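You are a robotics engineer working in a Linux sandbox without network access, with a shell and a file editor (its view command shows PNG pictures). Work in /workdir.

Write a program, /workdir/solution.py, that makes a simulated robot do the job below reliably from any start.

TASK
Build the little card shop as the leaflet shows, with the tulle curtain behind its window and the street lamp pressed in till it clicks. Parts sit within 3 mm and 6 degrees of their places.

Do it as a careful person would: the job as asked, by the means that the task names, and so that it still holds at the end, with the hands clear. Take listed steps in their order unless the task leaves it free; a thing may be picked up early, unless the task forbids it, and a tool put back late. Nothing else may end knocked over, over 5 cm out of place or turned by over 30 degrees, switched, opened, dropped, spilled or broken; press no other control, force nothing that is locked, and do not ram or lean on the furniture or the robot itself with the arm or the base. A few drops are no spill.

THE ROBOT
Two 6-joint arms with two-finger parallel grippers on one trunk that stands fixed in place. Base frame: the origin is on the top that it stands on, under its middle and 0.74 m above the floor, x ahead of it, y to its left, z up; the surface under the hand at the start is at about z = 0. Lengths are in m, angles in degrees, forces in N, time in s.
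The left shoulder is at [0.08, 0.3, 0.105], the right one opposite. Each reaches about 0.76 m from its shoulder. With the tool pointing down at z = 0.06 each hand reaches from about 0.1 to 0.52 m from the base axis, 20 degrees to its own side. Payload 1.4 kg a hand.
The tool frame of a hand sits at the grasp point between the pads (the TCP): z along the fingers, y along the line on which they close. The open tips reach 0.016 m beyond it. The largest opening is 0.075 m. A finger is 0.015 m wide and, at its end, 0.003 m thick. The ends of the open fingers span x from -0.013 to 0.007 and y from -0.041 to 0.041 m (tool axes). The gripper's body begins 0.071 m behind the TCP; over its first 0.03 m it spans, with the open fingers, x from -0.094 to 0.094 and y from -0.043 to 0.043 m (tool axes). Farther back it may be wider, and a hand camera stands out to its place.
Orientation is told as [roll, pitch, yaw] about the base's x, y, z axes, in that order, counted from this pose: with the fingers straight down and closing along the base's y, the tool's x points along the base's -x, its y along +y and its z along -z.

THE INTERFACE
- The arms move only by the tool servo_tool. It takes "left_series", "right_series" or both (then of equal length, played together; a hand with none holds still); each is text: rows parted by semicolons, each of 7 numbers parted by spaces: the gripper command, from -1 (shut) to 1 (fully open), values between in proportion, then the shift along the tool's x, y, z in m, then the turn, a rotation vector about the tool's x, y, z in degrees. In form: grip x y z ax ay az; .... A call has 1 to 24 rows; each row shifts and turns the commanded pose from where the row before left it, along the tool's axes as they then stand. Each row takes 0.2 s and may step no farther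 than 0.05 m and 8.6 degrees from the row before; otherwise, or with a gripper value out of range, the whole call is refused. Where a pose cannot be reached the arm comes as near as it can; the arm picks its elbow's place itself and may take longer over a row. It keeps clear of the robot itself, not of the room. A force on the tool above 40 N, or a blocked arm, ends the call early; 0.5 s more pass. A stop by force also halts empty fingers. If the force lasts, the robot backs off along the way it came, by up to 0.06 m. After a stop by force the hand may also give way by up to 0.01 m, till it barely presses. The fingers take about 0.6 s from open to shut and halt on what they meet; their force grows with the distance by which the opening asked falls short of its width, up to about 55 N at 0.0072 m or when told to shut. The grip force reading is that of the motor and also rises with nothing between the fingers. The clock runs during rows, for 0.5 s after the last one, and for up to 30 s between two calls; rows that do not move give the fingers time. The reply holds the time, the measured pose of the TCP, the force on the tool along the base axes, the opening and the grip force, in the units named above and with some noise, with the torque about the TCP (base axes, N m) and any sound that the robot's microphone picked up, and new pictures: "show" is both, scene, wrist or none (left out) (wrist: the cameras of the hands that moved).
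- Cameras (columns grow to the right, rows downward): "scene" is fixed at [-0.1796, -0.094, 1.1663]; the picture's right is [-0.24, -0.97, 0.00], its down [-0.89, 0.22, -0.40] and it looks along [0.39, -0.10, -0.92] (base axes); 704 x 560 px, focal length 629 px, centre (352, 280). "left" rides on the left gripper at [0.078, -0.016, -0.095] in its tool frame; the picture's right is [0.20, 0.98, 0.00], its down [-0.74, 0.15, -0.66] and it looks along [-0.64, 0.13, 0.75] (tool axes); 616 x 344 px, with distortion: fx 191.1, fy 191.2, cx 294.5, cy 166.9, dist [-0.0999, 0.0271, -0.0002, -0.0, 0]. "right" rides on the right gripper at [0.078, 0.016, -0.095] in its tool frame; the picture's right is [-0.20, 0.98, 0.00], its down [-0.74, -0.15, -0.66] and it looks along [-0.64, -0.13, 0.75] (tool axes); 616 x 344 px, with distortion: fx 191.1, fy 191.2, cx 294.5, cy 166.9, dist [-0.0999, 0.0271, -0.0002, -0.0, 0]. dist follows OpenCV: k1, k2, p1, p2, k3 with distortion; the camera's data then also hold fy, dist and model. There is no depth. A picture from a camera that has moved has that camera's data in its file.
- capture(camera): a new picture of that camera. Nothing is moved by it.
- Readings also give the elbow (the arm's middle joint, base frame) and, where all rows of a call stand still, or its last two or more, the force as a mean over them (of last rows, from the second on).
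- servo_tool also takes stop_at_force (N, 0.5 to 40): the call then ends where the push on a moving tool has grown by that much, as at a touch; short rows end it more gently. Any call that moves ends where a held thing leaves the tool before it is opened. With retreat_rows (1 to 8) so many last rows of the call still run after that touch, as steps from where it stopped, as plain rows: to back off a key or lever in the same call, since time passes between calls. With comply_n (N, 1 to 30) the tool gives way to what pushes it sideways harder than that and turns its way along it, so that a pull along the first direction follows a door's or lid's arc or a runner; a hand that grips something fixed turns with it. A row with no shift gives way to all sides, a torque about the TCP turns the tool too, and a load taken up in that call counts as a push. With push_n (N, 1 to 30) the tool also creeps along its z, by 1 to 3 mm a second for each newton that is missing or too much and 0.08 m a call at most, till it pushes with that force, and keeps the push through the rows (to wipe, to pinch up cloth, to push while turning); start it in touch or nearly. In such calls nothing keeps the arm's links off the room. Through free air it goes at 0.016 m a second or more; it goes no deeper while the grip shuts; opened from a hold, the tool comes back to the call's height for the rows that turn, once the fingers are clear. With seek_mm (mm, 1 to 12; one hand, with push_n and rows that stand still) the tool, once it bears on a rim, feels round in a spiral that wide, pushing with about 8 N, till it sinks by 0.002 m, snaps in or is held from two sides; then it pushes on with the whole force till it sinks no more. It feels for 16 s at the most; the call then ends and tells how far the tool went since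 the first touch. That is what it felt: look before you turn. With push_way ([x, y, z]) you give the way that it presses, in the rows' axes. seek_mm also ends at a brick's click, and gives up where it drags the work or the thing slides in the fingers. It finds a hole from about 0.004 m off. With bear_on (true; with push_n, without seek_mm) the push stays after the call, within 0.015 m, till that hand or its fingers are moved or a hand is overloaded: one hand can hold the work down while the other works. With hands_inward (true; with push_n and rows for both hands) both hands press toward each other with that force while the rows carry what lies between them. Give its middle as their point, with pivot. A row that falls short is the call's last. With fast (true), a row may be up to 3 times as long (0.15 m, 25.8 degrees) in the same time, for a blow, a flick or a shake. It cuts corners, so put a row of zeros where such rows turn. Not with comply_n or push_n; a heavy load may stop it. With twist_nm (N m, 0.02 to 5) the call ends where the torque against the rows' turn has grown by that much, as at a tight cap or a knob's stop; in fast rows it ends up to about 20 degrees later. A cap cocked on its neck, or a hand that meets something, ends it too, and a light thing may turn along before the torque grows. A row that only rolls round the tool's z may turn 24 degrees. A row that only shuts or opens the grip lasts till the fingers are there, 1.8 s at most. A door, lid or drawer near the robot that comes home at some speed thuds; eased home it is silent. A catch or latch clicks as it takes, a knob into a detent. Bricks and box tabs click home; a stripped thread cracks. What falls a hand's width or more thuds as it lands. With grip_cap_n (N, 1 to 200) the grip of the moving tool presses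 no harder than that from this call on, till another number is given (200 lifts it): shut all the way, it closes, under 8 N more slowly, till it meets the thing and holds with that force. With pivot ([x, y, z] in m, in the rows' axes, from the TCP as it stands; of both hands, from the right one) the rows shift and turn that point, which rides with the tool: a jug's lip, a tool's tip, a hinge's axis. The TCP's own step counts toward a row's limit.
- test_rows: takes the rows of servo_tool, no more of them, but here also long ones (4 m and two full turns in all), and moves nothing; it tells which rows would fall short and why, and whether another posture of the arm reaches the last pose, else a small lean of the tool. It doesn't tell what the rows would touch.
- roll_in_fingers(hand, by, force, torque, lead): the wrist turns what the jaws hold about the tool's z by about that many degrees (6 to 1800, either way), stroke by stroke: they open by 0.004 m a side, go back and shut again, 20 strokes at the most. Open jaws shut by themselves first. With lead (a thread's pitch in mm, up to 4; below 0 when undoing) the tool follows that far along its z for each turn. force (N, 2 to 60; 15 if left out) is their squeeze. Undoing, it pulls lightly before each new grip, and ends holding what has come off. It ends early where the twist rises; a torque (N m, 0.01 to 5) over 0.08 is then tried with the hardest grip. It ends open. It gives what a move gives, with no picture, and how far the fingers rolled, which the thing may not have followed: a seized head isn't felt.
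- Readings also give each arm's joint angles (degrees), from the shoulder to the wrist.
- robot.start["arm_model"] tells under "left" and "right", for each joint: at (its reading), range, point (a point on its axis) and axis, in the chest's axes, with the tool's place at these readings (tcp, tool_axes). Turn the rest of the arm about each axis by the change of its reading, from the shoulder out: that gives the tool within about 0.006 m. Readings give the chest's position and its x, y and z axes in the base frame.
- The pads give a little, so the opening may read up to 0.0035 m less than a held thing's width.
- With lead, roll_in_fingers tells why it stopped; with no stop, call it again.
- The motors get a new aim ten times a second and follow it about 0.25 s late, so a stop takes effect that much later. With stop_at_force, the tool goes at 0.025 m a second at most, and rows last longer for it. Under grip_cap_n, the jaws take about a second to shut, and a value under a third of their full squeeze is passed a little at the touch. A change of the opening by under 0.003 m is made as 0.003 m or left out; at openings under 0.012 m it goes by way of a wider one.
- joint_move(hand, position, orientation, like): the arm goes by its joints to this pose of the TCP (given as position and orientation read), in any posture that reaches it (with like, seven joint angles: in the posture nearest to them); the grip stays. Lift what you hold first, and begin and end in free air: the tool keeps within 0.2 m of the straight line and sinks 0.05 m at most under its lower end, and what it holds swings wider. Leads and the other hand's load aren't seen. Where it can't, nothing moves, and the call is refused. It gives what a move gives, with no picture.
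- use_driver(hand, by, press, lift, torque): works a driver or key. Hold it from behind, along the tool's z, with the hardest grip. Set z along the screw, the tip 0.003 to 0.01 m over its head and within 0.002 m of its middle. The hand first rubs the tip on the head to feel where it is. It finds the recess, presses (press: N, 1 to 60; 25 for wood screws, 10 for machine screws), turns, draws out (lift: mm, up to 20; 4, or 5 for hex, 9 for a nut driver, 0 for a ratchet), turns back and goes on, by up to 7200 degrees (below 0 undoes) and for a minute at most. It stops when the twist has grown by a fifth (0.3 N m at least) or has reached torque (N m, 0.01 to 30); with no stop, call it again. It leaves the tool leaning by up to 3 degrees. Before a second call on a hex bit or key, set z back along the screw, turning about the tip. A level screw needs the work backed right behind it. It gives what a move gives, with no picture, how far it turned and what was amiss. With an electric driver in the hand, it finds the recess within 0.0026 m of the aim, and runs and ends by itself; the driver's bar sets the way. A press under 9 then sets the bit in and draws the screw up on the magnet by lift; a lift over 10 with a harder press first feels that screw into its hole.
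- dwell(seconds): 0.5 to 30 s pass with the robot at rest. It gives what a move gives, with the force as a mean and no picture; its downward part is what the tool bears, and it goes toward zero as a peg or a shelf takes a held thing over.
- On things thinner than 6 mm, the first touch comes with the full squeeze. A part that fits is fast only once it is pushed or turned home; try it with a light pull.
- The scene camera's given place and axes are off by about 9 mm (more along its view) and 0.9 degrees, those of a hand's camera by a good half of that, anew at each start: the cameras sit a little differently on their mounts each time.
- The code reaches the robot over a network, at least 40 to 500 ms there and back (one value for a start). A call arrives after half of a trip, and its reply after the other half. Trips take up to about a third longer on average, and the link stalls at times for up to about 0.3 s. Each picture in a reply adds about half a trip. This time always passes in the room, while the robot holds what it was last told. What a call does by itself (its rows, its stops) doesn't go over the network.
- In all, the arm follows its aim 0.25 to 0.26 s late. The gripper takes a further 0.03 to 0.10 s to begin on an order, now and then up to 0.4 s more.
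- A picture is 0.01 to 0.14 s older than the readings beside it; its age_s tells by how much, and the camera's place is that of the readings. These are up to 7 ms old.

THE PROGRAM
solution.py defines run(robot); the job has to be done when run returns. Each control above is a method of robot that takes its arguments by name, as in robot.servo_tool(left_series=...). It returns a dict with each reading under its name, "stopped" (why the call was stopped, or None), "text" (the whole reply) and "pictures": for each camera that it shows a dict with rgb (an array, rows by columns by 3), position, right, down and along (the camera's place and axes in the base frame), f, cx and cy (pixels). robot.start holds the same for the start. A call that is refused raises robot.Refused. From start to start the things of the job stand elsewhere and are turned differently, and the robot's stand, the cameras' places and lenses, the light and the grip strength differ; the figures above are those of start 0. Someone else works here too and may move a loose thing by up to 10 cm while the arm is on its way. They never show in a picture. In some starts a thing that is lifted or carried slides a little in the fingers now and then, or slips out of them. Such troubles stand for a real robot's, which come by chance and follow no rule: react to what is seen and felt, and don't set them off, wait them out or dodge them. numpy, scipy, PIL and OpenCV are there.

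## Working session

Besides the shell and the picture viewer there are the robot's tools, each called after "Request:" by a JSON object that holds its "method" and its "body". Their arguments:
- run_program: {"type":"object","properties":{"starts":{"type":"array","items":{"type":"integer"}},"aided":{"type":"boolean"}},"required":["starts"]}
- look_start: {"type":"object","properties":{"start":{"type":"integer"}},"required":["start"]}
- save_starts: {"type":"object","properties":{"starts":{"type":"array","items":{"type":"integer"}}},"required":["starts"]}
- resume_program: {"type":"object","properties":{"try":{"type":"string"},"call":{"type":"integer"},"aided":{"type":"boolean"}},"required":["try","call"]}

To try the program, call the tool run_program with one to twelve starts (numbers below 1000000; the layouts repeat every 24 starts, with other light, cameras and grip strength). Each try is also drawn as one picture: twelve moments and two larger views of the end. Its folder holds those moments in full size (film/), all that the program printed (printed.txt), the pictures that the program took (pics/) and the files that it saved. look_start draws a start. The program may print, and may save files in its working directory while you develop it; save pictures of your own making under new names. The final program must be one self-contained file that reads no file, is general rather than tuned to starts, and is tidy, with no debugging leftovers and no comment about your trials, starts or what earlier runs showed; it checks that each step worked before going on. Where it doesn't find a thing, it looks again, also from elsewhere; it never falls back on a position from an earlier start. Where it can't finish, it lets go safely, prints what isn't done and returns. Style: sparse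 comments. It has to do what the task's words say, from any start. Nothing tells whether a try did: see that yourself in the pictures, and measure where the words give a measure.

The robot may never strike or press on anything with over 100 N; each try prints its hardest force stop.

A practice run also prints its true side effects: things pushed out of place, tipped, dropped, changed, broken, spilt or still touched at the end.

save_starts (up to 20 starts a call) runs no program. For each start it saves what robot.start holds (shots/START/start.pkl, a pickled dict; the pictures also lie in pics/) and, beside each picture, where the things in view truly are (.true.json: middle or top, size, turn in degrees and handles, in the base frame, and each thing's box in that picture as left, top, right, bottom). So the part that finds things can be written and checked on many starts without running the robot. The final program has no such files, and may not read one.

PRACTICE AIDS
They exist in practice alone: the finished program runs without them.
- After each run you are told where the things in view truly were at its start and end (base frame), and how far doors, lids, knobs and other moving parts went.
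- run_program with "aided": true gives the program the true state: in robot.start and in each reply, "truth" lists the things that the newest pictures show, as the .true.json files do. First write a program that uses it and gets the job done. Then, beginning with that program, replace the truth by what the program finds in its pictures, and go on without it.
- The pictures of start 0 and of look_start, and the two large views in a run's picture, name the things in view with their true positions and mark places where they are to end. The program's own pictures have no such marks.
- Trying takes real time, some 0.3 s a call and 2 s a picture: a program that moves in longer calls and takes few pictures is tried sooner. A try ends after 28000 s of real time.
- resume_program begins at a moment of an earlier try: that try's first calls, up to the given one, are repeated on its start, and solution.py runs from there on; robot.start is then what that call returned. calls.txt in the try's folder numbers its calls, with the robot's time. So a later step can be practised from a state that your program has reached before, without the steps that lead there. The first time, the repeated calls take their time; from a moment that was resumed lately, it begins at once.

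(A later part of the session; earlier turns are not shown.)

```bash
cd /workdir; cat src/g_arm.py src/h_plan.py
```

```text
# ---------------------------------------------------------------- motion

LAG = np.array([.2, .45, .42, .27, .4, .33])
PARKED = np.array([0, 10, 70, 80, 90, 0.])
MOST_SAG = np.array([.6, 2, 3, 1.5, .6, .6])
STIFFNESS = np.array([80, 80, 80, 40, 10, 10.])
SIDESTEPS = np.vstack([(0, 0)] + [circle(r, 0, sides=10)[:, :2] for r in (7, 15, 25, 36)])


class Trouble(Exception):
    """A step did not go as it should."""


class NoWay(Trouble):
    """A motion could not be planned."""


class Astray(Trouble):
    def __init__(self, thing):
        super().__init__(f'the {thing.name} is not where it was')
        self.thing = thing


def servo_rows(path, opening):
    poses = MOTORS.pose(path)
    return ['%.4f %.6f %.6f %.6f %.4f %.4f %.4f' % (min(opening / 37.5 - 1, 1), *v[:3] / 1000, *v[3:])
            for v in vector(inv(poses[:-1]) @ poses[1:])]


class Arm:
    """The right arm; q is what its motors read and aim what they were last told."""

    def __init__(self, robot):
        self.robot, self.model, self.clicked = robot, Kinematics(USUAL), False
        self.note(robot.start)
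        self.aim, self.opening = self.q, self.gap
        self.sag, self.in_step = np.array([0, .45, -.5, .2, 0, 0]), False

    def note(self, reply):
        roll, pitch, yaw = reply['right_orientation']
        self.q = MOTORS.joints(shift(*np.asarray(reply['right_position']) * 1000) @ turn('z', yaw)
                               @ turn('y', pitch) @ turn('x', roll) @ DOWN)
        self.gap, self.reply = max(reply['right_finger_gap'] * 1000, 0), reply
        self.clicked |= any(word in reply.get('text', '') for word in ('snap', 'click'))

    @property
    def pose(self):
        return self.model.pose(self.q)

    def send(self, path, **options):
        """Plays joint angles as rows, with more rows between those far apart; tells whether all were reached."""
        aims, reached = [self.aim], True
        for q in np.reshape(path, (-1, 6)):
            step = vector(inv(MOTORS.pose(aims[-1])) @ MOTORS.pose(q))
            size = max(np.linalg.norm(step[:3]) / 32, np.linalg.norm(step[3:]) / 7,
                       np.abs(q - aims[-1]).max() / 8)
            aims.extend(np.linspace(aims[-1], q, int(size) + 2)[1:])
        rows = servo_rows(aims, self.opening)
        for i in range(0, len(rows), 24):
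            self.note(self.robot.servo_tool(right_series=';'.join(rows[i:i + 24]), **options))
            if self.reply['stopped']:
                self.aim, self.in_step = self.q, False
                row = re.search(r'row (\d+).*left the tool', self.reply['stopped'])
                if row and self.opening:
                    # Open fingers that only leant on a thing have lost nothing.
                    return self.send(aims[i + int(row[1]):], **options)
                raise Trouble(self.reply['stopped'])
            reached &= 'out of reach' not in self.reply['text']
        self.aim, self.in_step = (aims[-1], self.in_step) if reached else (self.q - self.sag, False)
        return reached

    def go(self, path, free=True, **options):
        """Follows a path, allowing for each joint's sag and friction; in free air it learns the sag."""
        path = np.reshape(path, (-1, 6))
        steps = np.diff(np.vstack([self.q, path]), axis=0)
        if self.send(path - self.sag + LAG * np.clip(steps / .12, -1, 1), **options) and free:
            self.learn(self.q - path[-1], .6 * (np.abs(steps[-1]) > .4))
        if free and np.linalg.norm(self.pose[:3, 3] - self.model.pose(path[-1])[:3, 3]) > 18:
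            self.in_step = False
            raise Trouble('the hand did not get where it was sent')

    def falls_short(self, route, way):
        """Asks the robot whether its own body bars a way that begins at the end of a route."""
        route = route[np.linspace(0, len(route) - 1, 10).astype(int)]
        rows = servo_rows(np.vstack([self.aim, route, way[-14:] - self.sag]), self.opening)
        text = self.robot.test_rows(right_series=';'.join(rows))['text']
        return any(int(row) > len(route) for row in re.findall(r'\d+', text.split('(')[0]))

    def learn(self, error, gain):
        """Adds to the sag, but not what a nearly straight elbow makes of a tiny error in reach."""
        straight = np.clip((60 - self.q[2]) / 20, 0, 1)
        error = error - straight * error[2] * np.array([0, -.5, 1, -.5, 0, 0])
        self.sag = np.clip(self.sag + gain * error, -MOST_SAG, MOST_SAG)

    def nudge(self, step):
        """Moves some joints by a little, each with a run-up, while friction holds the others."""
        q, moved = self.q + step, step != 0
        rest = np.where(moved, q - self.sag, self.aim)
        self.send(rest + moved * (LAG * np.c_[[-1, -1, 1, 1, 0]] - np.c_[[.5, .5, 0, 0, 0]]))
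        self.learn(self.q - q, .4 * moved)

    def ease(self):
        """Takes the strain off the joints."""
        self.send(self.q - self.sag)

    def dip(self, angle):
        """Turns the shoulder alone, which lowers or raises the hand along a known arc."""
        aim = np.tile(self.aim, (3, 1))
        aim[:, 1] = self.q[1] - self.sag[1] + np.sign(angle) * LAG[1] + angle * np.array([.4, .8, 1])
        self.send(aim)

    def press(self, point, force):
        """Bears straight down with a force at a frame fixed to the tool."""
        down = -(self.pose @ point)[2, :3]
        turns = np.degrees(np.degrees(force * down @ self.model.jacobian(self.q, point)[:3] / 1000) / STIFFNESS)
        self.send(np.linspace(self.aim, self.q - self.sag + turns + LAG * np.clip(turns, -1, 1), 4)[1:])

    def set_aim(self):
        """Ties the servo's aim, which creeps over many rows, to a known pose; for free air only."""
        aim = self.q - self.sag
        T = MOTORS.pose(aim)
        angles = Rotation.from_matrix((T @ DOWN)[:3, :3]).as_euler('xyz', degrees=True)
        with contextlib.suppress(self.robot.Refused):
            self.note(self.robot.joint_move(hand='right', position=(T[:3, 3] / 1000).tolist(),
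                                            orientation=angles.tolist(), like=self.reply['right_joint angles']))
            self.aim, self.in_step = aim, True

    def fingers(self, opening):
        self.opening = opening
        self.send(self.aim, grip_cap_n=200)

    def slacken(self):
        """Holds on with hardly any force."""
        self.send([self.aim] * 4, grip_cap_n=1)

    def look(self):
        return View(self.robot.capture(camera='right')['pictures']['right'], self.gap, self.model)


def within_reach(model, hands, pivots, most):
    """Leans poses outward about the pivots by as little as the joints allow.

    Gives the joint angles (NaN where no lean will do) and the lean.
    """
    angles = np.arange(0, most + .1, .4)
    wrist = (hands @ inv(WRIST_TO_TCP))[..., :3, 3] - BASE
    hinge = shift(*np.moveaxis(pivots, -1, 0)) @ turn('z', np.degrees(np.arctan2(wrist[..., 1], wrist[..., 0])))
    q = model.joints(hinge[..., None, :, :] @ turn('y', -angles) @ (inv(hinge) @ hands)[..., None, :, :])
    ok = model.room(q) > 1
    first = ok.argmax(-1)
    q = np.take_along_axis(q, first[..., None, None], -2)[..., 0, :]
    return np.where(ok.any(-1)[..., None], q, np.nan), angles[first]


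def straight(a, b, step=8.):
    """Poses from a (left out) to b."""
    v = vector(inv(a) @ b)
    n = int(max(np.linalg.norm(v[:3]) / step, np.linalg.norm(v[3:]) / step * 2)) + 1
    return a @ frame(np.linspace(0, 1, n + 1)[1:, None] * v)


class Space:
    """Knows what stands in the way of the hand and its load."""

    def __init__(self, model, obstacles, gap, load=None):
        self.model, self.obstacles = model, obstacles + [(ROOM, np.eye(4))]
        self.bodies = [(hand_shape(round(gap)), np.eye(4)), (CAMERA, np.eye(4))] + ([load] if load else [])
        self.corners = np.vstack([apply(T, shape.corners) for shape, T in self.bodies])

    def height(self, hands):
        return apply(hands, self.corners)[..., 2].min(-1)

    def from_foot(self, q):
        """How far the hand is from the arm's foot, and its camera from the upper arm."""
        shoulder, *_, hands = MOTORS.links(q)
        x, y, _ = apply(inv(shoulder) @ hands, [(75, 20, -126)])[:, 0].T
        return np.min([np.hypot(x - 22, y) - 29] + [separation(shape, hands @ T, [(ARM_FOOT, EYE)])
                                                    for shape, T in self.bodies if shape is not CAMERA], 0)

    def clearance(self, q):
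        q = np.reshape(q, (-1, 6))
        shoulder, elbow, forearm, hands = self.model.links(q)
        out = [separation(shape, hands @ T, self.obstacles) for shape, T in self.bodies] + [self.from_foot(q)]
        bones = np.concatenate([apply(shoulder, grid([0], [0], range(100, 265, 40))),
                                apply(elbow, grid(range(0, 245, 40), [0], [50])),
                                forearm[:, None, :3, 3]], 1)
        out += [shape.distance(apply(inv(T), bones), 65).min(1) - 35 for shape, T in self.obstacles]
        return np.min(out, 0)

    def clearance_between(self, a, b):
        """The least clearance on each of the ways from joint angles a to b."""
        return self.clearance(np.linspace(a, b, 5)[1:]).reshape(4, -1).min(0)

    def column(self, q, ceiling):
        """Joint angles that lift the hand from q till all of it is over the ceiling.

        It steps aside where the joints or the arm's foot do not let it go straight up.
        """
        path, T = [q], self.model.pose(q)
        foot = self.corners[apply(T, self.corners)[:, 2].argmin()]
        while self.height(T) < ceiling:
            ways = shift(*SIDESTEPS.T, min(15, ceiling + 1 - self.height(T))) @ T
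            q, lean = within_reach(self.model, ways, apply(ways, [foot])[:, 0], 10)
            k = np.flatnonzero(np.isfinite(q).all(1))
            if not len(k) or len(path) > 20:
                raise NoWay('no way up for the hand')
            if k[0] or lean[0] > 3 or self.from_foot(q[:1])[0] < 30:
                cost = ((SIDESTEPS[k] ** 2).sum(1) / 200 + lean[k] / 3 - self.from_foot(q[k]) / 4
                        + 20 * np.exp(-self.clearance_between(path[-1], q[k]) / 2.5))
                k = k[cost.argsort()]
            path.append(q[k[0]])
            T = self.model.pose(path[-1])

    def route(self, a, b, ceiling):
        """Joint angles from a to b, with the forearm raised so as to pass over everything."""
        need = min(self.clearance([a, b]).min(), 25) - 1
        floor = min(self.height(self.model.pose([a, b])).min(), ceiling) - 1
        direct = np.linspace(a, b, int(np.abs(b - a).max() / 6) + 2)
        bow = (np.sin(np.linspace(0, np.pi, len(direct)))[:, None] ** .6).round(6)
        paths = [direct - bow * [0, shoulder, elbow - shoulder * .7, 0, 0, 0]
                 for elbow, shoulder in sorted(grid(range(0, 41, 4), range(0, 31, 10)).tolist(), key=sum)]
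        high = [np.r_[q[0], PARKED[1:5], q[5]] for q in (a, b)]
        paths.append(np.vstack([np.linspace(*leg, 12) for leg in zip([a] + high, high + [b])]))
        for q in paths:
            if (self.model.room(q[1:]).min() > min(self.model.room(a), 0)
                    and self.height(self.model.pose(q)).min() > floor and self.clearance(q).min() > need):
                return q[1:]
        raise NoWay('no free way for the arm')


# ---------------------------------------------------------------- choosing a grasp

def by_tips(pose):
    """Tells whether only the fingertips can get at a part: it has fallen, or stands right at the arm's foot."""
    return bool(fallen(pose) or from_base(pose) < 82)


def grasps(part, tips):
    """Poses of the TCP in a part's frame, the side and tilt of each, and how poor a hold each is."""
    step = 15 if part.round else 90 if part.shape in (COUNTER, CHIMNEY) else 180
    holds = grid([0], FALLEN[part.shape][1], [0]) if tips else np.c_[part.holds, [0] * len(part.holds)]
    if tips and part.shape.high[2] < 40:
        holds = np.vstack([holds, grid([0], [part.shape.high[2] / 2], [-90, 90])])
    side, tilt, k = grid(range(0, 360, step), span(175 if tips else 55, 5), range(len(holds))).T
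    ways = np.c_[side, tilt, holds[k.astype(int)]]
    side, tilt, x, z, endwise = ways[(ways[:, 4] == 0) | (np.abs(tilt) <= step / 2)].T
    cost = np.hypot((x - x[0]) / 25, (z - z[0]) / 8) + (2 * (endwise != 0) if tips else (tilt / 25) ** 2)
    if part.shape is LAMP and not tips:
        cost += (z < LANTERN) * (tilt / 10) ** 2
    hands = turn('z', side) @ turn('x', endwise) @ turn('y', tilt) @ DOWN
    return shift(x, 0, z) @ hands @ shift(z=-11 * tips), side, tilt, cost


def width(part, grasp):
    """The part's breadth between the fingers."""
    corners = part.shape.corners
    gripped = corners[corners[:, 2] > min(grasp[2, 3] - 14, corners[:, 2].max() - 1)]
    return 2 * np.abs(apply(inv(grasp), gripped)[:, 1]).max()


def site_cost(model, obstacles, part, site, poses, rise, play):
    """How awkward each grasp is for a part at a site, with the fingers open by play."""
    sites, hands = shift(z=[0, rise]) @ site, site @ poses
    q, lean = within_reach(model, sites[:, None] @ poses, sites[:, None, :3, 3], 4)
    cost = 2 * np.exp(-model.room(q).min(0).clip(0) / 3) + 2 * lean[0] + lean[1] + (hands[:, 2, 1] / .25) ** 2
    cost += 3 * (1 - model.room(q + np.sign(q) * [0, 0, 0, 0, 0, 4]).min(0)).clip(0)
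    cost[np.isnan(q).any((0, 2)) | (hands[:, 2, 2] > -.5) | (np.abs(hands[:, 2, 1]) > .4)] = np.inf
    gaps = np.round([width(part, G) + play for G in poses])
    for gap in np.unique(gaps):
        k, space = (gaps == gap) & np.isfinite(cost), Space(model, obstacles, gap)
        if k.any():
            clear = np.minimum(space.clearance(q[0, k]), space.height(hands[k]))
            cost[k] += np.where(clear > 1, 6 * np.exp(-clear.clip(0) / 2.5), np.inf)
            cost[k] += (30 - space.from_foot(q[0, k])) / 4
    return cost


def rank_grasps(model, obstacles, part, start, depth, site):
    """(cost, grasp, site) for the ways to carry a part from start, where it sits that deep, to a site; best first."""
    poses, side, tilt, cost = grasps(part, by_tips(start))
    for grasp in part.failures:
        cost += 4 * (np.linalg.norm(vector(inv(grasp) @ poses), axis=1) < 12)
    take = cost + site_cost(model, obstacles, part, start, poses, depth + 6, part.play)
    if np.isinf(take).all():
        return []
    if part.shape is LAMP and site.depth:
        # It goes in held by its foot, with the fingertips just over the floor.
        leave = site_cost(model, obstacles, part, shift(z=6) @ site.pose, poses, 6, 11)
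        leave[poses[:, 2, 3] == LANTERN] = np.inf
    else:
        leave = site_cost(model, obstacles, part, site.pose, poses, site.depth + 4, 11)
    i, j = np.flatnonzero(np.isfinite(take)), np.flatnonzero(np.isfinite(leave))
    i, j = (index[k] for index, k in zip((i, j), np.nonzero(tilt[i, None] == tilt[j])))
    spin = side[j] - side[i]
    same = (spin * part.turns % 360 == 0) & (np.abs(turn('z', spin) @ poses[i] - poses[j]).max((1, 2)) < .1)
    i, j, spin = i[same], j[same], spin[same]
    best = np.argsort(take[i] + leave[j])
    best = best[np.sort(np.unique(i[best], return_index=True)[1])][:200]
    return [(take[i[k]] + leave[j[k]], poses[i[k]], site.turned(spin[k])) for k in best]
```

```bash
cd /workdir; cat src/i_bench.py
```

```text
# ---------------------------------------------------------------- the work place

def spread_out(q, count):
    """Of many joint angles, a few that differ as much as can be."""
    chosen = [0]
    for _ in range(count - 1):
        apart = np.linalg.norm((q[:, None] - q[chosen]) * [1.5, 1, 1, 1, 1, .5], axis=2)
        chosen.append(apart.min(1).argmax())
    return list(q[chosen])


class Bench:
    """Keeps track of where things are, and moves the hand about between them."""

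    def __init__(self, robot):
        self.arm, self.random = Arm(robot), np.random.default_rng(1)
        self.plinth, self.rack = Thing('plinth', PLINTH), Thing('rack', RACK)
        self.parts, self.load, self.margin = kit(self.plinth, self.rack), None, 45
        for part in self.parts:
            if part.slot:
                part.base, part.local = self.rack, part.slot.local

    def family(self, thing):
        """A thing and all that it carries, each with its pose in the thing's frame."""
        members = {thing: EYE}
        for part in self.parts:
            if part.base is thing:
                members.update({member: part.local @ T for member, T in self.family(part).items()})
        return members

    def obstacles(self, *others):
        roots = [t for t in [self.plinth, self.rack] + self.parts if t.base is None and t.local is not None]
        return [(thing.shape, root.pose @ T) for root in roots for thing, T in self.family(root).items()
                if thing not in others]

    def space(self):
        load = self.load and (self.load.shape, self.load.local)
        return Space(self.arm.model, self.obstacles(), max(self.arm.gap, self.arm.opening), load)

    def ceiling(self):
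        tops = [apply(T, shape.corners)[:, 2].max() for shape, T in self.obstacles()]
        return max([POST_TOP] + tops) + self.margin + 6 * bool(self.load)

    def rise(self):
        path = self.space().column(self.arm.q, self.ceiling())
        if len(path) > 1:
            self.arm.go(path[1:])
        if not self.arm.in_step:
            self.arm.set_aim()

    def travel(self, q):
        self.rise()
        self.arm.go(self.space().route(self.arm.q, q, self.ceiling()))

    def joints(self, hand, pivot):
        q, _ = within_reach(self.arm.model, hand, pivot, 12)
        if np.isnan(q).any():
            raise NoWay('out of reach')
        return q

    def way_down(self, hand, pivot):
        """Joint angles from over the ceiling down to a pose of the hand."""
        return self.space().column(self.joints(hand, pivot), self.ceiling())[::-1]

    def viewpoints(self, target, near, far, slant=0, count=20000):
        """Joint angles, over the ceiling, from which the camera has a point well in view."""
        model, space, draw = self.arm.model, self.space(), lambda a, b: self.random.uniform(a, b, count)
        lean, wide = (20 + slant / 2, 1.2) if self.load else (40 + slant, .7 + slant / 60)
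        cameras = turn('z', draw(-180, 180)) @ turn('x', draw(-lean, lean)) @ turn('y', draw(-lean, lean)) @ DOWN @ MOUNT
        sight = unit(np.c_[draw(-wide, wide), draw(-.5, -.2), np.ones(count)])
        sight *= draw(near, far)[:, None]
        rays = (cameras[:, :3, :3] @ sight[..., None])[..., 0]
        cameras[:, :3, 3] = target - rays
        hands = cameras @ inv(model.mount)
        k = (unit(rays)[:, 2] < slant / 100 - .6) & (from_base(hands) > 150) & (from_base(hands @ inv(WRIST_TO_TCP)) > 115)
        if self.load:
            mount = inv(self.load.local) @ model.mount
            k &= ~self.load.shape.hides(mount[:3, 3], apply(mount, sight), 25)
        seen = k.copy()
        for shape, T in self.obstacles():
            spot = apply(inv(T), [target])
            if shape.distance(spot)[0] > 1:
                seen[seen] = ~shape.hides(spot[0], apply(inv(T), cameras[seen, :3, 3]), 0)
        q = model.joints(hands[seen if seen.sum() > k.sum() / 10 else k])
        q = q[(model.room(q) > 3) & (q[:, 0] < 50) & (q[:, 2] > 30)][:2000]
        q = q[space.height(model.pose(q)) > self.ceiling() + 8][:400]
        return q[space.clearance(q) > 25] if len(q) else q

    def tour(self, stops):
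        """Takes a picture at each of the joint angles, the nearest first."""
        views = []
        while stops:
            with contextlib.suppress(NoWay):
                self.travel(stops.pop(np.abs(stops - self.arm.q).max(1).argmin()))
            views.append(self.arm.look())
        return views

    def watch(self, targets, near, far):
        """Takes a picture of each of the points, from a place that is not far to go to."""
        views = []
        for target in targets:
            q = self.viewpoints(target, near, far)
            if len(q):
                views += self.tour([q[np.abs(q - self.arm.q).max(1).argsort()[len(q) // 20]]])
        return views

    def circle_round(self, target, count, near=170, far=300):
        """Takes pictures of a point from different sides."""
        for extra, slant in ((0, 0), (100, 0), (200, 30)):
            q = self.viewpoints(target, near, far + extra, slant)
            if len(q) > 20:
                break
        return self.tour(spread_out(q[np.abs(q - self.arm.q).max(1).argsort()] if len(q) else self.arm.q[None], count))

    def sweep(self):
        """Pictures of the whole work place."""
        rounds = [(r, a) for r, way in ((440, 1), (190, -1)) for a in [25, -8, -40, -72, -105][::way]]
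        return self.watch([apply(shift(*BASE) @ turn('z', a), [(r, 0, 0)])[0] for r, a in rounds], 280, 340)

    def screens(self, view, *others):
        held = [(self.load.shape, view.hand @ self.load.local)] if self.load and self.load not in others else []
        return [view.fingers, (ARM_FOOT, EYE), (UPPER_ARM, view.shoulder)] + held + self.obstacles(*others)

    def sights(self, views, *others):
        return [(view, EYE, self.screens(view, *others)) for view in views]

    def floors(self, views):
        """Those of the pictures in which the plinth's floor can be read."""
        for view in views:
            view.board = read_floor(view, [view.fingers])
        return [view for view in views if view.board]

    def calibrate(self, floors):
        """Looks at the plinth from all round and fits the arm to that; gives the pictures."""
        for _ in range(4):
            self.plinth.put(level(floors[-1].camera @ floors[-1].board[0], 0))
            views = self.circle_round(apply(self.plinth.pose, [(0, 25, FLOOR)])[0], 9)
            fresh = self.floors(views)
            for used in (floors + fresh, fresh) if len(fresh) > 5 else ():
                model, errors = calibrate(self.arm.model, used)
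                if errors.max() < 4:
                    self.arm.model, self.margin = model, 14
                    used[-1].place(model)
                    self.plinth.put(level(used[-1].camera @ used[-1].board[0], 0))
                    return views
            floors = fresh or floors
        raise Trouble('the arm could not be calibrated')

    def survey(self):
        self.arm.opening, views, floors = 10, [], []
        for _ in range(3):
            if not floors:
                views = self.sweep()
                floors = self.floors(views)
        if not floors:
            raise Trouble('the plinth is nowhere to be seen')
        views += self.calibrate(floors)
        for view in views:
            view.place(self.arm.model)
        loose = [self.rack] + [part for part in self.parts if not part.slot]
        for thing in sorted(loose, key=lambda thing: -thing.shape.high[0]):
            self.search(thing, views)
        for thing in loose + [self.plinth]:
            if thing.local is None or not self.confirm(thing):
                self.find(thing)
        self.arm.set_aim()

    def assembly(self, thing):
        """The shape and the coloured points of a thing with all that it carries."""
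        family = self.family(thing)
        return (joined([(member.shape, T) for member, T in family.items()]),
                [(apply(T, [point])[0], colour) for member, T in family.items()
                 for point, colour in PAINT.get(member.shape, [])])

    def match(self, thing, T, views, reach, swing):
        """Fits a thing's outline near T; gives the pose and the support."""
        shape, sights = self.assembly(thing)[0], self.sights(views, *self.family(thing))
        sights.sort(key=lambda s: -len(s[0].outline(shape, T, s[2])[0]) / np.sum((s[0].camera - T)[:3, 3] ** 2))
        middle = apply(T, [(thing.shape.low + thing.shape.high) / 2])[0]
        radius = np.abs(apply(T, shape.corners) - middle)[:, :2].max()
        swing = 0 if thing.round and not fallen(T) else swing
        ranges = span(reach, 1.5), span(reach, 1.5), 0, 0, 0, span(swing, min(100 / radius, 7.5))
        if thing.dropped:
            return fit(shape, T, sights[:6], ranges, (9, 9, 1.5, 3, 3, swing + .1), 1., inv(T) @ shift(*middle))
        play = 1 if thing.base is None else 4
        return fit(shape, level(T, T[2, 3]), sights[:6], ranges, (9, 9, .3 * play, .1 * play, .1 * play, swing + .1), 1.)

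    def room_on_table(self, z, limit, *others):
        """For each cell of the table, how far the nearest thing is at a height."""
        taken = self.obstacles(*others) + [(ROOM, EYE), (ARM_FOOT, EYE)]
        return np.min([shape.distance(apply(inv(T), TABLE + [0, 0, z]), limit) for shape, T in taken], 0)

    def search(self, thing, views, near=None):
        """Looks for a thing by its colours and outline; tells whether it seems to be there.

        A dropped thing may lie in any way, on the table or on something flat.
        """
        (shape, paint), family, found = self.assembly(thing), self.family(thing), [(0, None, 0)]
        small = shape.high[0] < 25
        for floor in (0, RACK_FLOOR, FLOOR) if thing.dropped else (0,):
            allowed = self.room_on_table(floor + 6, 10, *family) > 3
            if floor:
                allowed &= self.room_on_table(floor - 2, 10, *family) < 0
            if near is not None:
                allowed &= np.linalg.norm(TABLE[..., :2] - near[:2], axis=2) < 200
            for A in attitudes(thing.shape)[:None if thing.dropped else 1] if paint and allowed.any() else ():
                A, circuit = shift(z=floor) @ A, 360 if fallen(A) else 1 if thing.round else 360 / thing.turns
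                peaks = colour_peaks([(apply(A, [point])[0], colour) for point, colour in paint], views,
                                     np.arange(0, circuit, 15 if small else 4), allowed, 3)
                found += [(colour, *self.match(thing, T @ A, views, 7.5, 45 if small else 6))
                          for colour, T in peaks if colour > .2]
        colour, T, support = max(found, key=lambda f: f[0] * f[2])
        self.found = colour, support
        if colour * support > .15:
            thing.put(T)
        return colour * support > .15

    def locate(self, thing, views, reach, swing):
        """Renews a thing's pose from pictures; tells whether it is there."""
        T, support = self.match(thing, thing.pose, views, reach, swing)
        self.support = support
        there = support > (.3 if thing is self.rack else .39)
        if there:
            thing.put(T, thing.base)
        return there

    def confirm(self, thing):
        """Looks closely at where a thing seems to be; tells whether it is there."""
        views = self.circle_round(thing.middle + [0, 0, 12], 4 if thing is self.rack or thing.dropped else 2, 150, 260)
        if thing.shape is ROOF:
            thing.put(max((self.match(thing, thing.pose @ turn('z', a), views, 3, 2) for a in (0, 180)),
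                          key=lambda f: f[1])[0])
        there = self.locate(thing, views, 6, 4)
        if thing.dropped and thing.shape in TOP_MARKS:
            (marks, colour), flipped = TOP_MARKS[thing.shape], thing.pose @ shift(z=thing.shape.high[2]) @ ON_HEAD
            thing.put(max(thing.pose, flipped, key=lambda T: likeness(views, apply(T, marks), colour).sum()))
        return there and (thing is not self.plinth or self.track_plinth(views[-1]))

    def find(self, thing):
        """Looks for a thing round where it last was, and then everywhere."""
        for n, near in enumerate(([] if thing.local is None else [thing.pose[:3, 3]] * 2) + [None] * 2):
            thing.dropped |= n > 0 and thing.shape in FALLEN
            views = self.sweep() if near is None else self.circle_round(near + [0, 0, 20], 4, 260, 360)
            if thing is self.plinth and any(self.track_plinth(view) for view in views[::-1]):
                return
            if self.search(thing, views, near) and self.confirm(thing):
                return
        raise Trouble(f'the {thing.name} is nowhere to be seen')

    def read_plinth(self, view):
        """The plinth's pose from its floor, or None where that does not show."""
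        view.board = read_floor(view, self.screens(view, self.plinth), self.plinth.pose)
        if view.board:
            T, cov = view.camera @ view.board[0], view.board[1]
            off = vector(inv(T) @ level(T, 0))[2:5]
            return T @ frame(cov[:, 2:5] @ np.linalg.solve(cov[2:5, 2:5] + np.diag([.5, .15, .15]) ** 2, off))

    def track_plinth(self, view):
        """Renews the plinth's pose from its floor, its outline or its walls; tells whether it was seen."""
        known, T, support = self.plinth.pose, self.read_plinth(view), 1
        if T is None or np.linalg.norm((T - known)[:3, 3]) > 5:
            fits = [align(PLINTH, U, self.sights([view], self.plinth), level(U, 0), (1, 1, .2, .05, .05, .4))
                    for U in (known, T) if U is not None]
            T, support = max(fits, key=lambda f: f[1])
            view.dbg = support
        if support > .47:
            self.plinth.put(T)
        return support > .47 or self.match(self.plinth, known, [view], 1.5, 0)[1] > .39

    def track(self, host, views):
        """Renews the pose of what a part stands in or goes into."""
        known = self.plinth.pose
        seen = self.track_plinth(views[-1]) if host is self.plinth else host is None or self.locate(host, views, 1.5, 0)
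        if not seen or np.abs(self.plinth.pose - known).max() > 20:
            raise Astray(host.base or host)

    def stance(self, part, views):
        """The pose in which a part that has been set in shows in pictures, and the support for it."""
        racked, sights = part.base is self.rack, self.sights(views, part)
        lean = 12 * (racked or part.shape in CARDS)
        ranges = span(15 if racked else 1.5, 1.5), span(1.5, 1.5), 0, span(lean, 1), 0, 0
        T, support = fit(part.shape, part.pose, sights, ranges, (1 + 8 * racked, 1, .5, lean / 2 + .7, .7, 1), 1., shift(z=4))
        fits = [(T, support)]
        for side in (-1, 1) if lean and not racked else ():
            poses = part.pose @ jams(part.shape, side)
            T = poses[score_poses(part.shape, part.pose, poses, sights, 1.).argmax()]
            T, support = align(part.shape, T, sights, T, (1, .5, .3, 1, .3, .5))
            fits.append((T, support - .05))
        return max(fits, key=lambda f: f[1])

    def examine(self, part):
        """Looks at a part that has been set in; gives its pose as seen, or None if it does not show there."""
        top, views = apply(part.pose, [(0, 0, part.shape.high[2] + 2)])[0], []
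        host = self.rack if part.base is self.rack else self.plinth
        if np.linalg.norm((self.arm.pose[:3, 3] - top)[:2]) < 60:
            views.append(self.arm.look())
        if part.shape in CARDS or host is self.rack or not views:
            views += self.circle_round(top, 2, 150, 240)
        T, support = self.stance(part, views)
        if support < .43 or tilt_of(T) > 2.5:
            views += self.circle_round(top, 4, 150, 240)
            self.track(host, views)
            T, support = self.stance(part, views)
        self.seen = support, vector(inv(part.pose) @ T), len(views)
        colours = [likeness(views, apply(T, [point]), colour)[0] for point, colour in PAINT.get(part.shape, [])]
        return T if support + .2 * np.mean(colours or [.5]) > .38 else None
```

```bash
cd /workdir; cat src/j_build.py
```

```text
# ---------------------------------------------------------------- picking up and setting in

# Offsets along and across the fingers at which a mouth is felt for; the third finds its rim.
FEEL = [(0, 0), (0, 0), (0, 4.5), (0, 0), (1.6, 0), (-1.6, 0), (0, 1.4), (0, -1.4), (3.2, 0), (-3.2, 0),
        (1.6, 1.4), (-1.6, -1.4), (-1.6, 1.4), (1.6, -1.4), (4.8, 0), (-4.8, 0)]


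class Handler(Bench):
    """Moves one part at a time; site is where the part in the hand is to go."""

    def __init__(self, robot):
        super().__init__(robot)
        self.site = self.grasp = self.grip = self.imprint = None
        self.twist, self.missing, self.unchecked = 1, [], []
        self.shaken = self.unseen = False

    def take(self, part, grasp):
        """Notes how a part lies in the fingers that have just closed on it."""
        arm = self.arm
        off = vector(inv(arm.pose) @ part.pose @ grasp)
        self.load, self.grasp, self.grip = part, grasp, arm.gap
        part.seated, part.dropped, part.sway = False, False, 0
        part.base, part.local = arm, frame(off * [1, 0, 1, 0, 1, 0]) @ inv(grasp)
        self.regard(arm.look())

    def regard(self, view):
        """Fits the part in the hand to a picture, and notes how it shows there."""
        part, lean, screens = self.load, 1 if self.load.round else .15, self.screens(view, self.load)
        ranges, spread = (span(3, .5), span(1, .5), 0, 0, 0, 0), (2, .6, .15, lean + .3, lean, .3)
        if part.shape is ROOF:
            ranges, spread = (span(9, 1), span(1, 1), span(4, 1), 0, 0, 0), (4, .6, 1.5, .45, .2, .4)
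        shown, support = fit(part.shape, part.local, [(view, view.hand, screens)], ranges, spread, about=self.grasp)
        self.imprint, self.unseen = Imprint(view, part.shape, shown, screens), support < .35
        self.shown = shown
        if not (part.slot or self.unseen):
            part.local = shown

    def check_load(self, view):
        self.load.local = self.imprint.follow(view, self.obstacles()) @ self.load.local
        if self.unseen:
            self.regard(view)

    def spot(self, part, views, reach):
        """Renews the pose of a part that is about to be picked up."""
        if part.base in (self.plinth, self.rack):
            self.track(part.base, views)
        elif not self.locate(part.base or part, views, 1.5 if part.base else reach, 0 if part.base else reach):
            raise Astray(part.base or part)

    def approach(self, part, grasp):
        """Joint angles down to where the fingertips are just over a part, and from there on to the grasp."""
        hand = part.pose @ grasp
        way = self.way_down(hand, hand[:3, 3])
        over = self.space().height(self.arm.model.pose(way)) > apply(part.pose, part.shape.corners)[:, 2].max() + 7
        return way[over], way[over.sum() - 1:]

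    def reach_for(self, part, grasp):
        arm, way = self.arm, self.approach(part, grasp)[1]
        goal = arm.model.pose(way[-1])
        for within in (0, 2, 2.5, 3, 3.5, 4):
            if np.linalg.norm((arm.pose - goal)[:3, 3]) > within:
                arm.go(way, stop_at_force=15)
                arm.ease()
                way = arm.model.joints(straight(arm.pose, goal))
        if np.linalg.norm((arm.pose - goal)[:3, 3]) > 7:
            raise Trouble('the hand did not get to it')

    def straddle(self, part, grasp):
        """Lowers the open fingers astride a card that leans, so that they will close on it upright."""
        top = shift(*grasp[:3, 3])
        point = inv(grasp) @ top
        self.hover(part, point, part.pose @ top, 22, True)
        self.track(part.base, [self.arm.look()])
        self.alight(part, point, part.pose @ top @ shift(y=part.bias), 0)
        self.arm.ease()

    def close_on(self, part, grasp, reach):
        arm, breadth = self.arm, width(part, grasp)
        arm.opening = breadth + part.play
        self.travel(self.approach(part, grasp)[0][0])
        views = [arm.look()]
        try:
            self.spot(part, views, 9)
        except Astray:
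            views = self.circle_round(part.middle, 2, 150, 260)
            self.spot(part, views, 9)
            self.travel(self.approach(part, grasp)[0][0])
        arm.go(self.approach(part, grasp)[0])
        views.append(arm.look())
        in_sight = len(views[-1].outline(part.shape, part.pose, self.screens(views[-1], part))[0]) > 30
        if part.base is None and in_sight and self.match(part, part.pose, views[-1:], 4.5, 4.5)[1] < .44:
            raise Astray(part)
        self.spot(part, views, 4.5)
        reach(part, grasp)
        arm.fingers(0)
        if abs(arm.gap + 1 - breadth) > 1.5 + breadth / 6:
            arm.fingers(max(breadth, arm.gap) + 11)
            self.unchecked += [part] * bool(part.base)
            raise Trouble('the fingers did not close on it')
        self.take(part, grasp)

    def lift(self, depth):
        """Draws the part in the hand out of its seat and up."""
        start = self.load.pose
        self.arm.go([self.carry_to(T) for T in straight(start, shift(z=depth + 4) @ start, 4)])
        self.rise()
        self.check_load(self.arm.look())

    def carry_to(self, pose):
        """Joint angles that bring the part in the hand to a pose."""
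        return self.joints(pose @ inv(self.load.local), pose[:3, 3])

    def sight(self):
        """Renews the poses of the part in the hand and of what it goes into."""
        view = self.arm.look()
        self.check_load(view)
        if self.load.shape is not ROOF:
            self.track(self.site.host, [view])

    def line_up(self):
        """Brings the part in the hand to just over its mouth."""
        def way():
            over = shift(z=self.site.depth + 10) @ self.site.pose
            return self.way_down(over @ inv(self.load.local), over[:3, 3])
        self.travel(way()[0])
        self.sight()
        self.arm.go(way())
        self.sight()

    def landing(self, part, point, target):
        """Where the shoulder alone would bring a frame fixed to the tool down to the level of a target.

        Gives the other joints' errors there, the same in mm, the shoulder's turn, and its turn per mm.
        """
        model, q = self.arm.model, self.arm.q.copy()
        J = model.jacobian(q, point)
        for _ in range(3):
            miss = vector(inv(target) @ model.pose(q) @ point)
            q[1] -= miss[2] / J[2, 1]
        J = model.jacobian(q, point)
        used = [0, 1, 3] if part.round else [0, 1, 3, 5]
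        rows = [0, 1, 2, 5][:len(used)]
        error = np.zeros(6)
        error[used] = np.linalg.solve(J[rows][:, used], miss[rows])
        error[1] = 0
        lever = np.hypot(J[0], J[1]) + np.abs(np.radians(J[5])) * part.shape.high[0]
        return error, np.abs(error) * lever, q[1] - self.arm.q[1], -1 / J[2, 1]

    def hover(self, part, point, target, height, free):
        """Goes to where a turn of the shoulder alone brings the point down by a height, to the target."""
        self.arm.ease()
        q = self.joints(target @ inv(point), target[:3, 3])
        self.arm.go(q - [0, height * self.landing(part, point, target)[3], 0, 0, 0, 0], free=free)
        self.arm.ease()

    def alight(self, part, point, target, beyond):
        """Takes fine aim from where the hand hovers, and lets it down."""
        for within in np.linspace(.3, .6, 8):
            error, size, *_ = self.landing(part, point, target)
            if size.max() < within:
                break
            self.arm.nudge(-error * (size >= within))
        *_, drop, per_mm = self.landing(part, point, target)
        self.arm.dip(drop + beyond * per_mm)

    def offset(self):
        """Where the part in the hand is against its seat."""
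        return (self.load.pose - self.site.pose)[:3, 3]

    def lower(self, height, **options):
        """Moves the part in the hand straight to a height above its seat."""
        x, y, now = self.offset()
        heights = np.linspace(now, height, int(abs(now - height) / 5) + 3)[1:]
        self.arm.go([self.carry_to(shift(x, y, h) @ self.site.pose) for h in heights], free=False, **options)

    def try_mouth(self, x, y, look):
        """Lets the part down at an offset from its mouth; gives how far it went in."""
        part, site = self.load, self.site
        mouth = shift(x, y, site.depth)
        self.hover(part, part.local, site.pose @ mouth, 4, look)
        if look:
            self.sight()
        self.alight(part, part.local, site.pose @ mouth, 4)
        self.lower(site.depth - 10)
        return site.depth - self.offset()[2]

    def enter(self):
        """Lowers the part into its mouth, feeling round for it where it is not met at once."""
        part, site = self.load, self.site
        enough = {ROOF: 4.3, LAMP: 3.9}.get(part.shape, 5.2 if site.depth < 10 else 6.3)
        across = np.degrees(np.arctan2(-part.local[1, 0], part.local[1, 1]))
        for n, (x, y, _) in enumerate(apply(turn('z', across), np.c_[FEEL, np.zeros(len(FEEL))])):
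            sunk = self.try_mouth(x, y, n % 3 == 0)
            if sunk > enough:
                return
            self.lower(site.depth + (14 if n < 2 else 4) + max(-sunk, 0))
            if n == 2 and sunk < -.5:
                part.local = part.local @ shift(z=sunk - 1.5)
                view = self.arm.look()
                self.imprint = Imprint(view, part.shape, part.local, self.screens(view, part))
        self.missing.append(site.host.base or site.host)
        raise Trouble('it would not go in')

    def wedge(self):
        """Twists a card in its loose slot till both its ends bear, so that it stays upright."""
        T, roll = self.load.pose, self.arm.q[5]
        self.twist = math.copysign(5, roll if abs(roll) > 105 else -self.twist)
        goal = T @ turn('z', self.twist - yaw_of(inv(self.site.pose) @ T))
        self.arm.go([self.carry_to(U) for U in straight(T, goal, 2)], free=False)

    def loosen(self, part):
        self.arm.ease()
        self.arm.ease()
        if part.slot:
            self.arm.slacken()
        self.arm.fingers(self.grip + 11)

    def click_in(self, lamp):
        """Presses the lamp home with the fingertips on its foot, as it would tip if pressed from higher up."""
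        arm = self.arm
        point = inv(arm.pose) @ lamp.pose @ shift(z=-12)
        self.hover(lamp, point, lamp.pose, 4, True)
        self.alight(lamp, point, lamp.pose, 0)
        with contextlib.suppress(Trouble):
            arm.fingers(13)
            touch = shift(z=lamp.pose[2, 3] + 31 - arm.pose[2, 3]) @ arm.pose
            arm.go(arm.model.joints(straight(arm.pose, touch, 3)), free=False)
            for force in range(8, 39, 5):
                if not arm.clicked and np.linalg.norm((arm.pose @ point - lamp.pose)[:2, 3]) < 10:
                    arm.press(shift(z=15), force)
        self.loosen(lamp)
        if not arm.clicked:
            raise Trouble('it did not click')

    def settle(self):
        """Presses the part in the hand to the bottom of its seat and lets go of it."""
        part, site = self.load, self.site
        if site.depth:
            self.arm.press(part.local, 6)
        if part.shape in CARDS and site.host is not self.rack:
            self.wedge()
        self.loosen(part)
        self.load, part.base, part.local = None, site.host, site.local
        if part.shape is LAMP and site.depth:
            self.click_in(part)
        part.seated, part.dropped = site.host is part.home.host, bool(fallen(site.local))
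        part.settings += part.seated
        self.unchecked += [part] * bool(site.depth)
        self.shaken |= part.seated
        self.rise()
        self.arm.set_aim()

    def set_in(self):
        self.line_up()
        self.arm.clicked = False
        if self.site.depth:
            self.enter()
        if not 0 < self.site.depth < 10:
            self.lower(-3, stop_at_force=18)
        self.settle()
```

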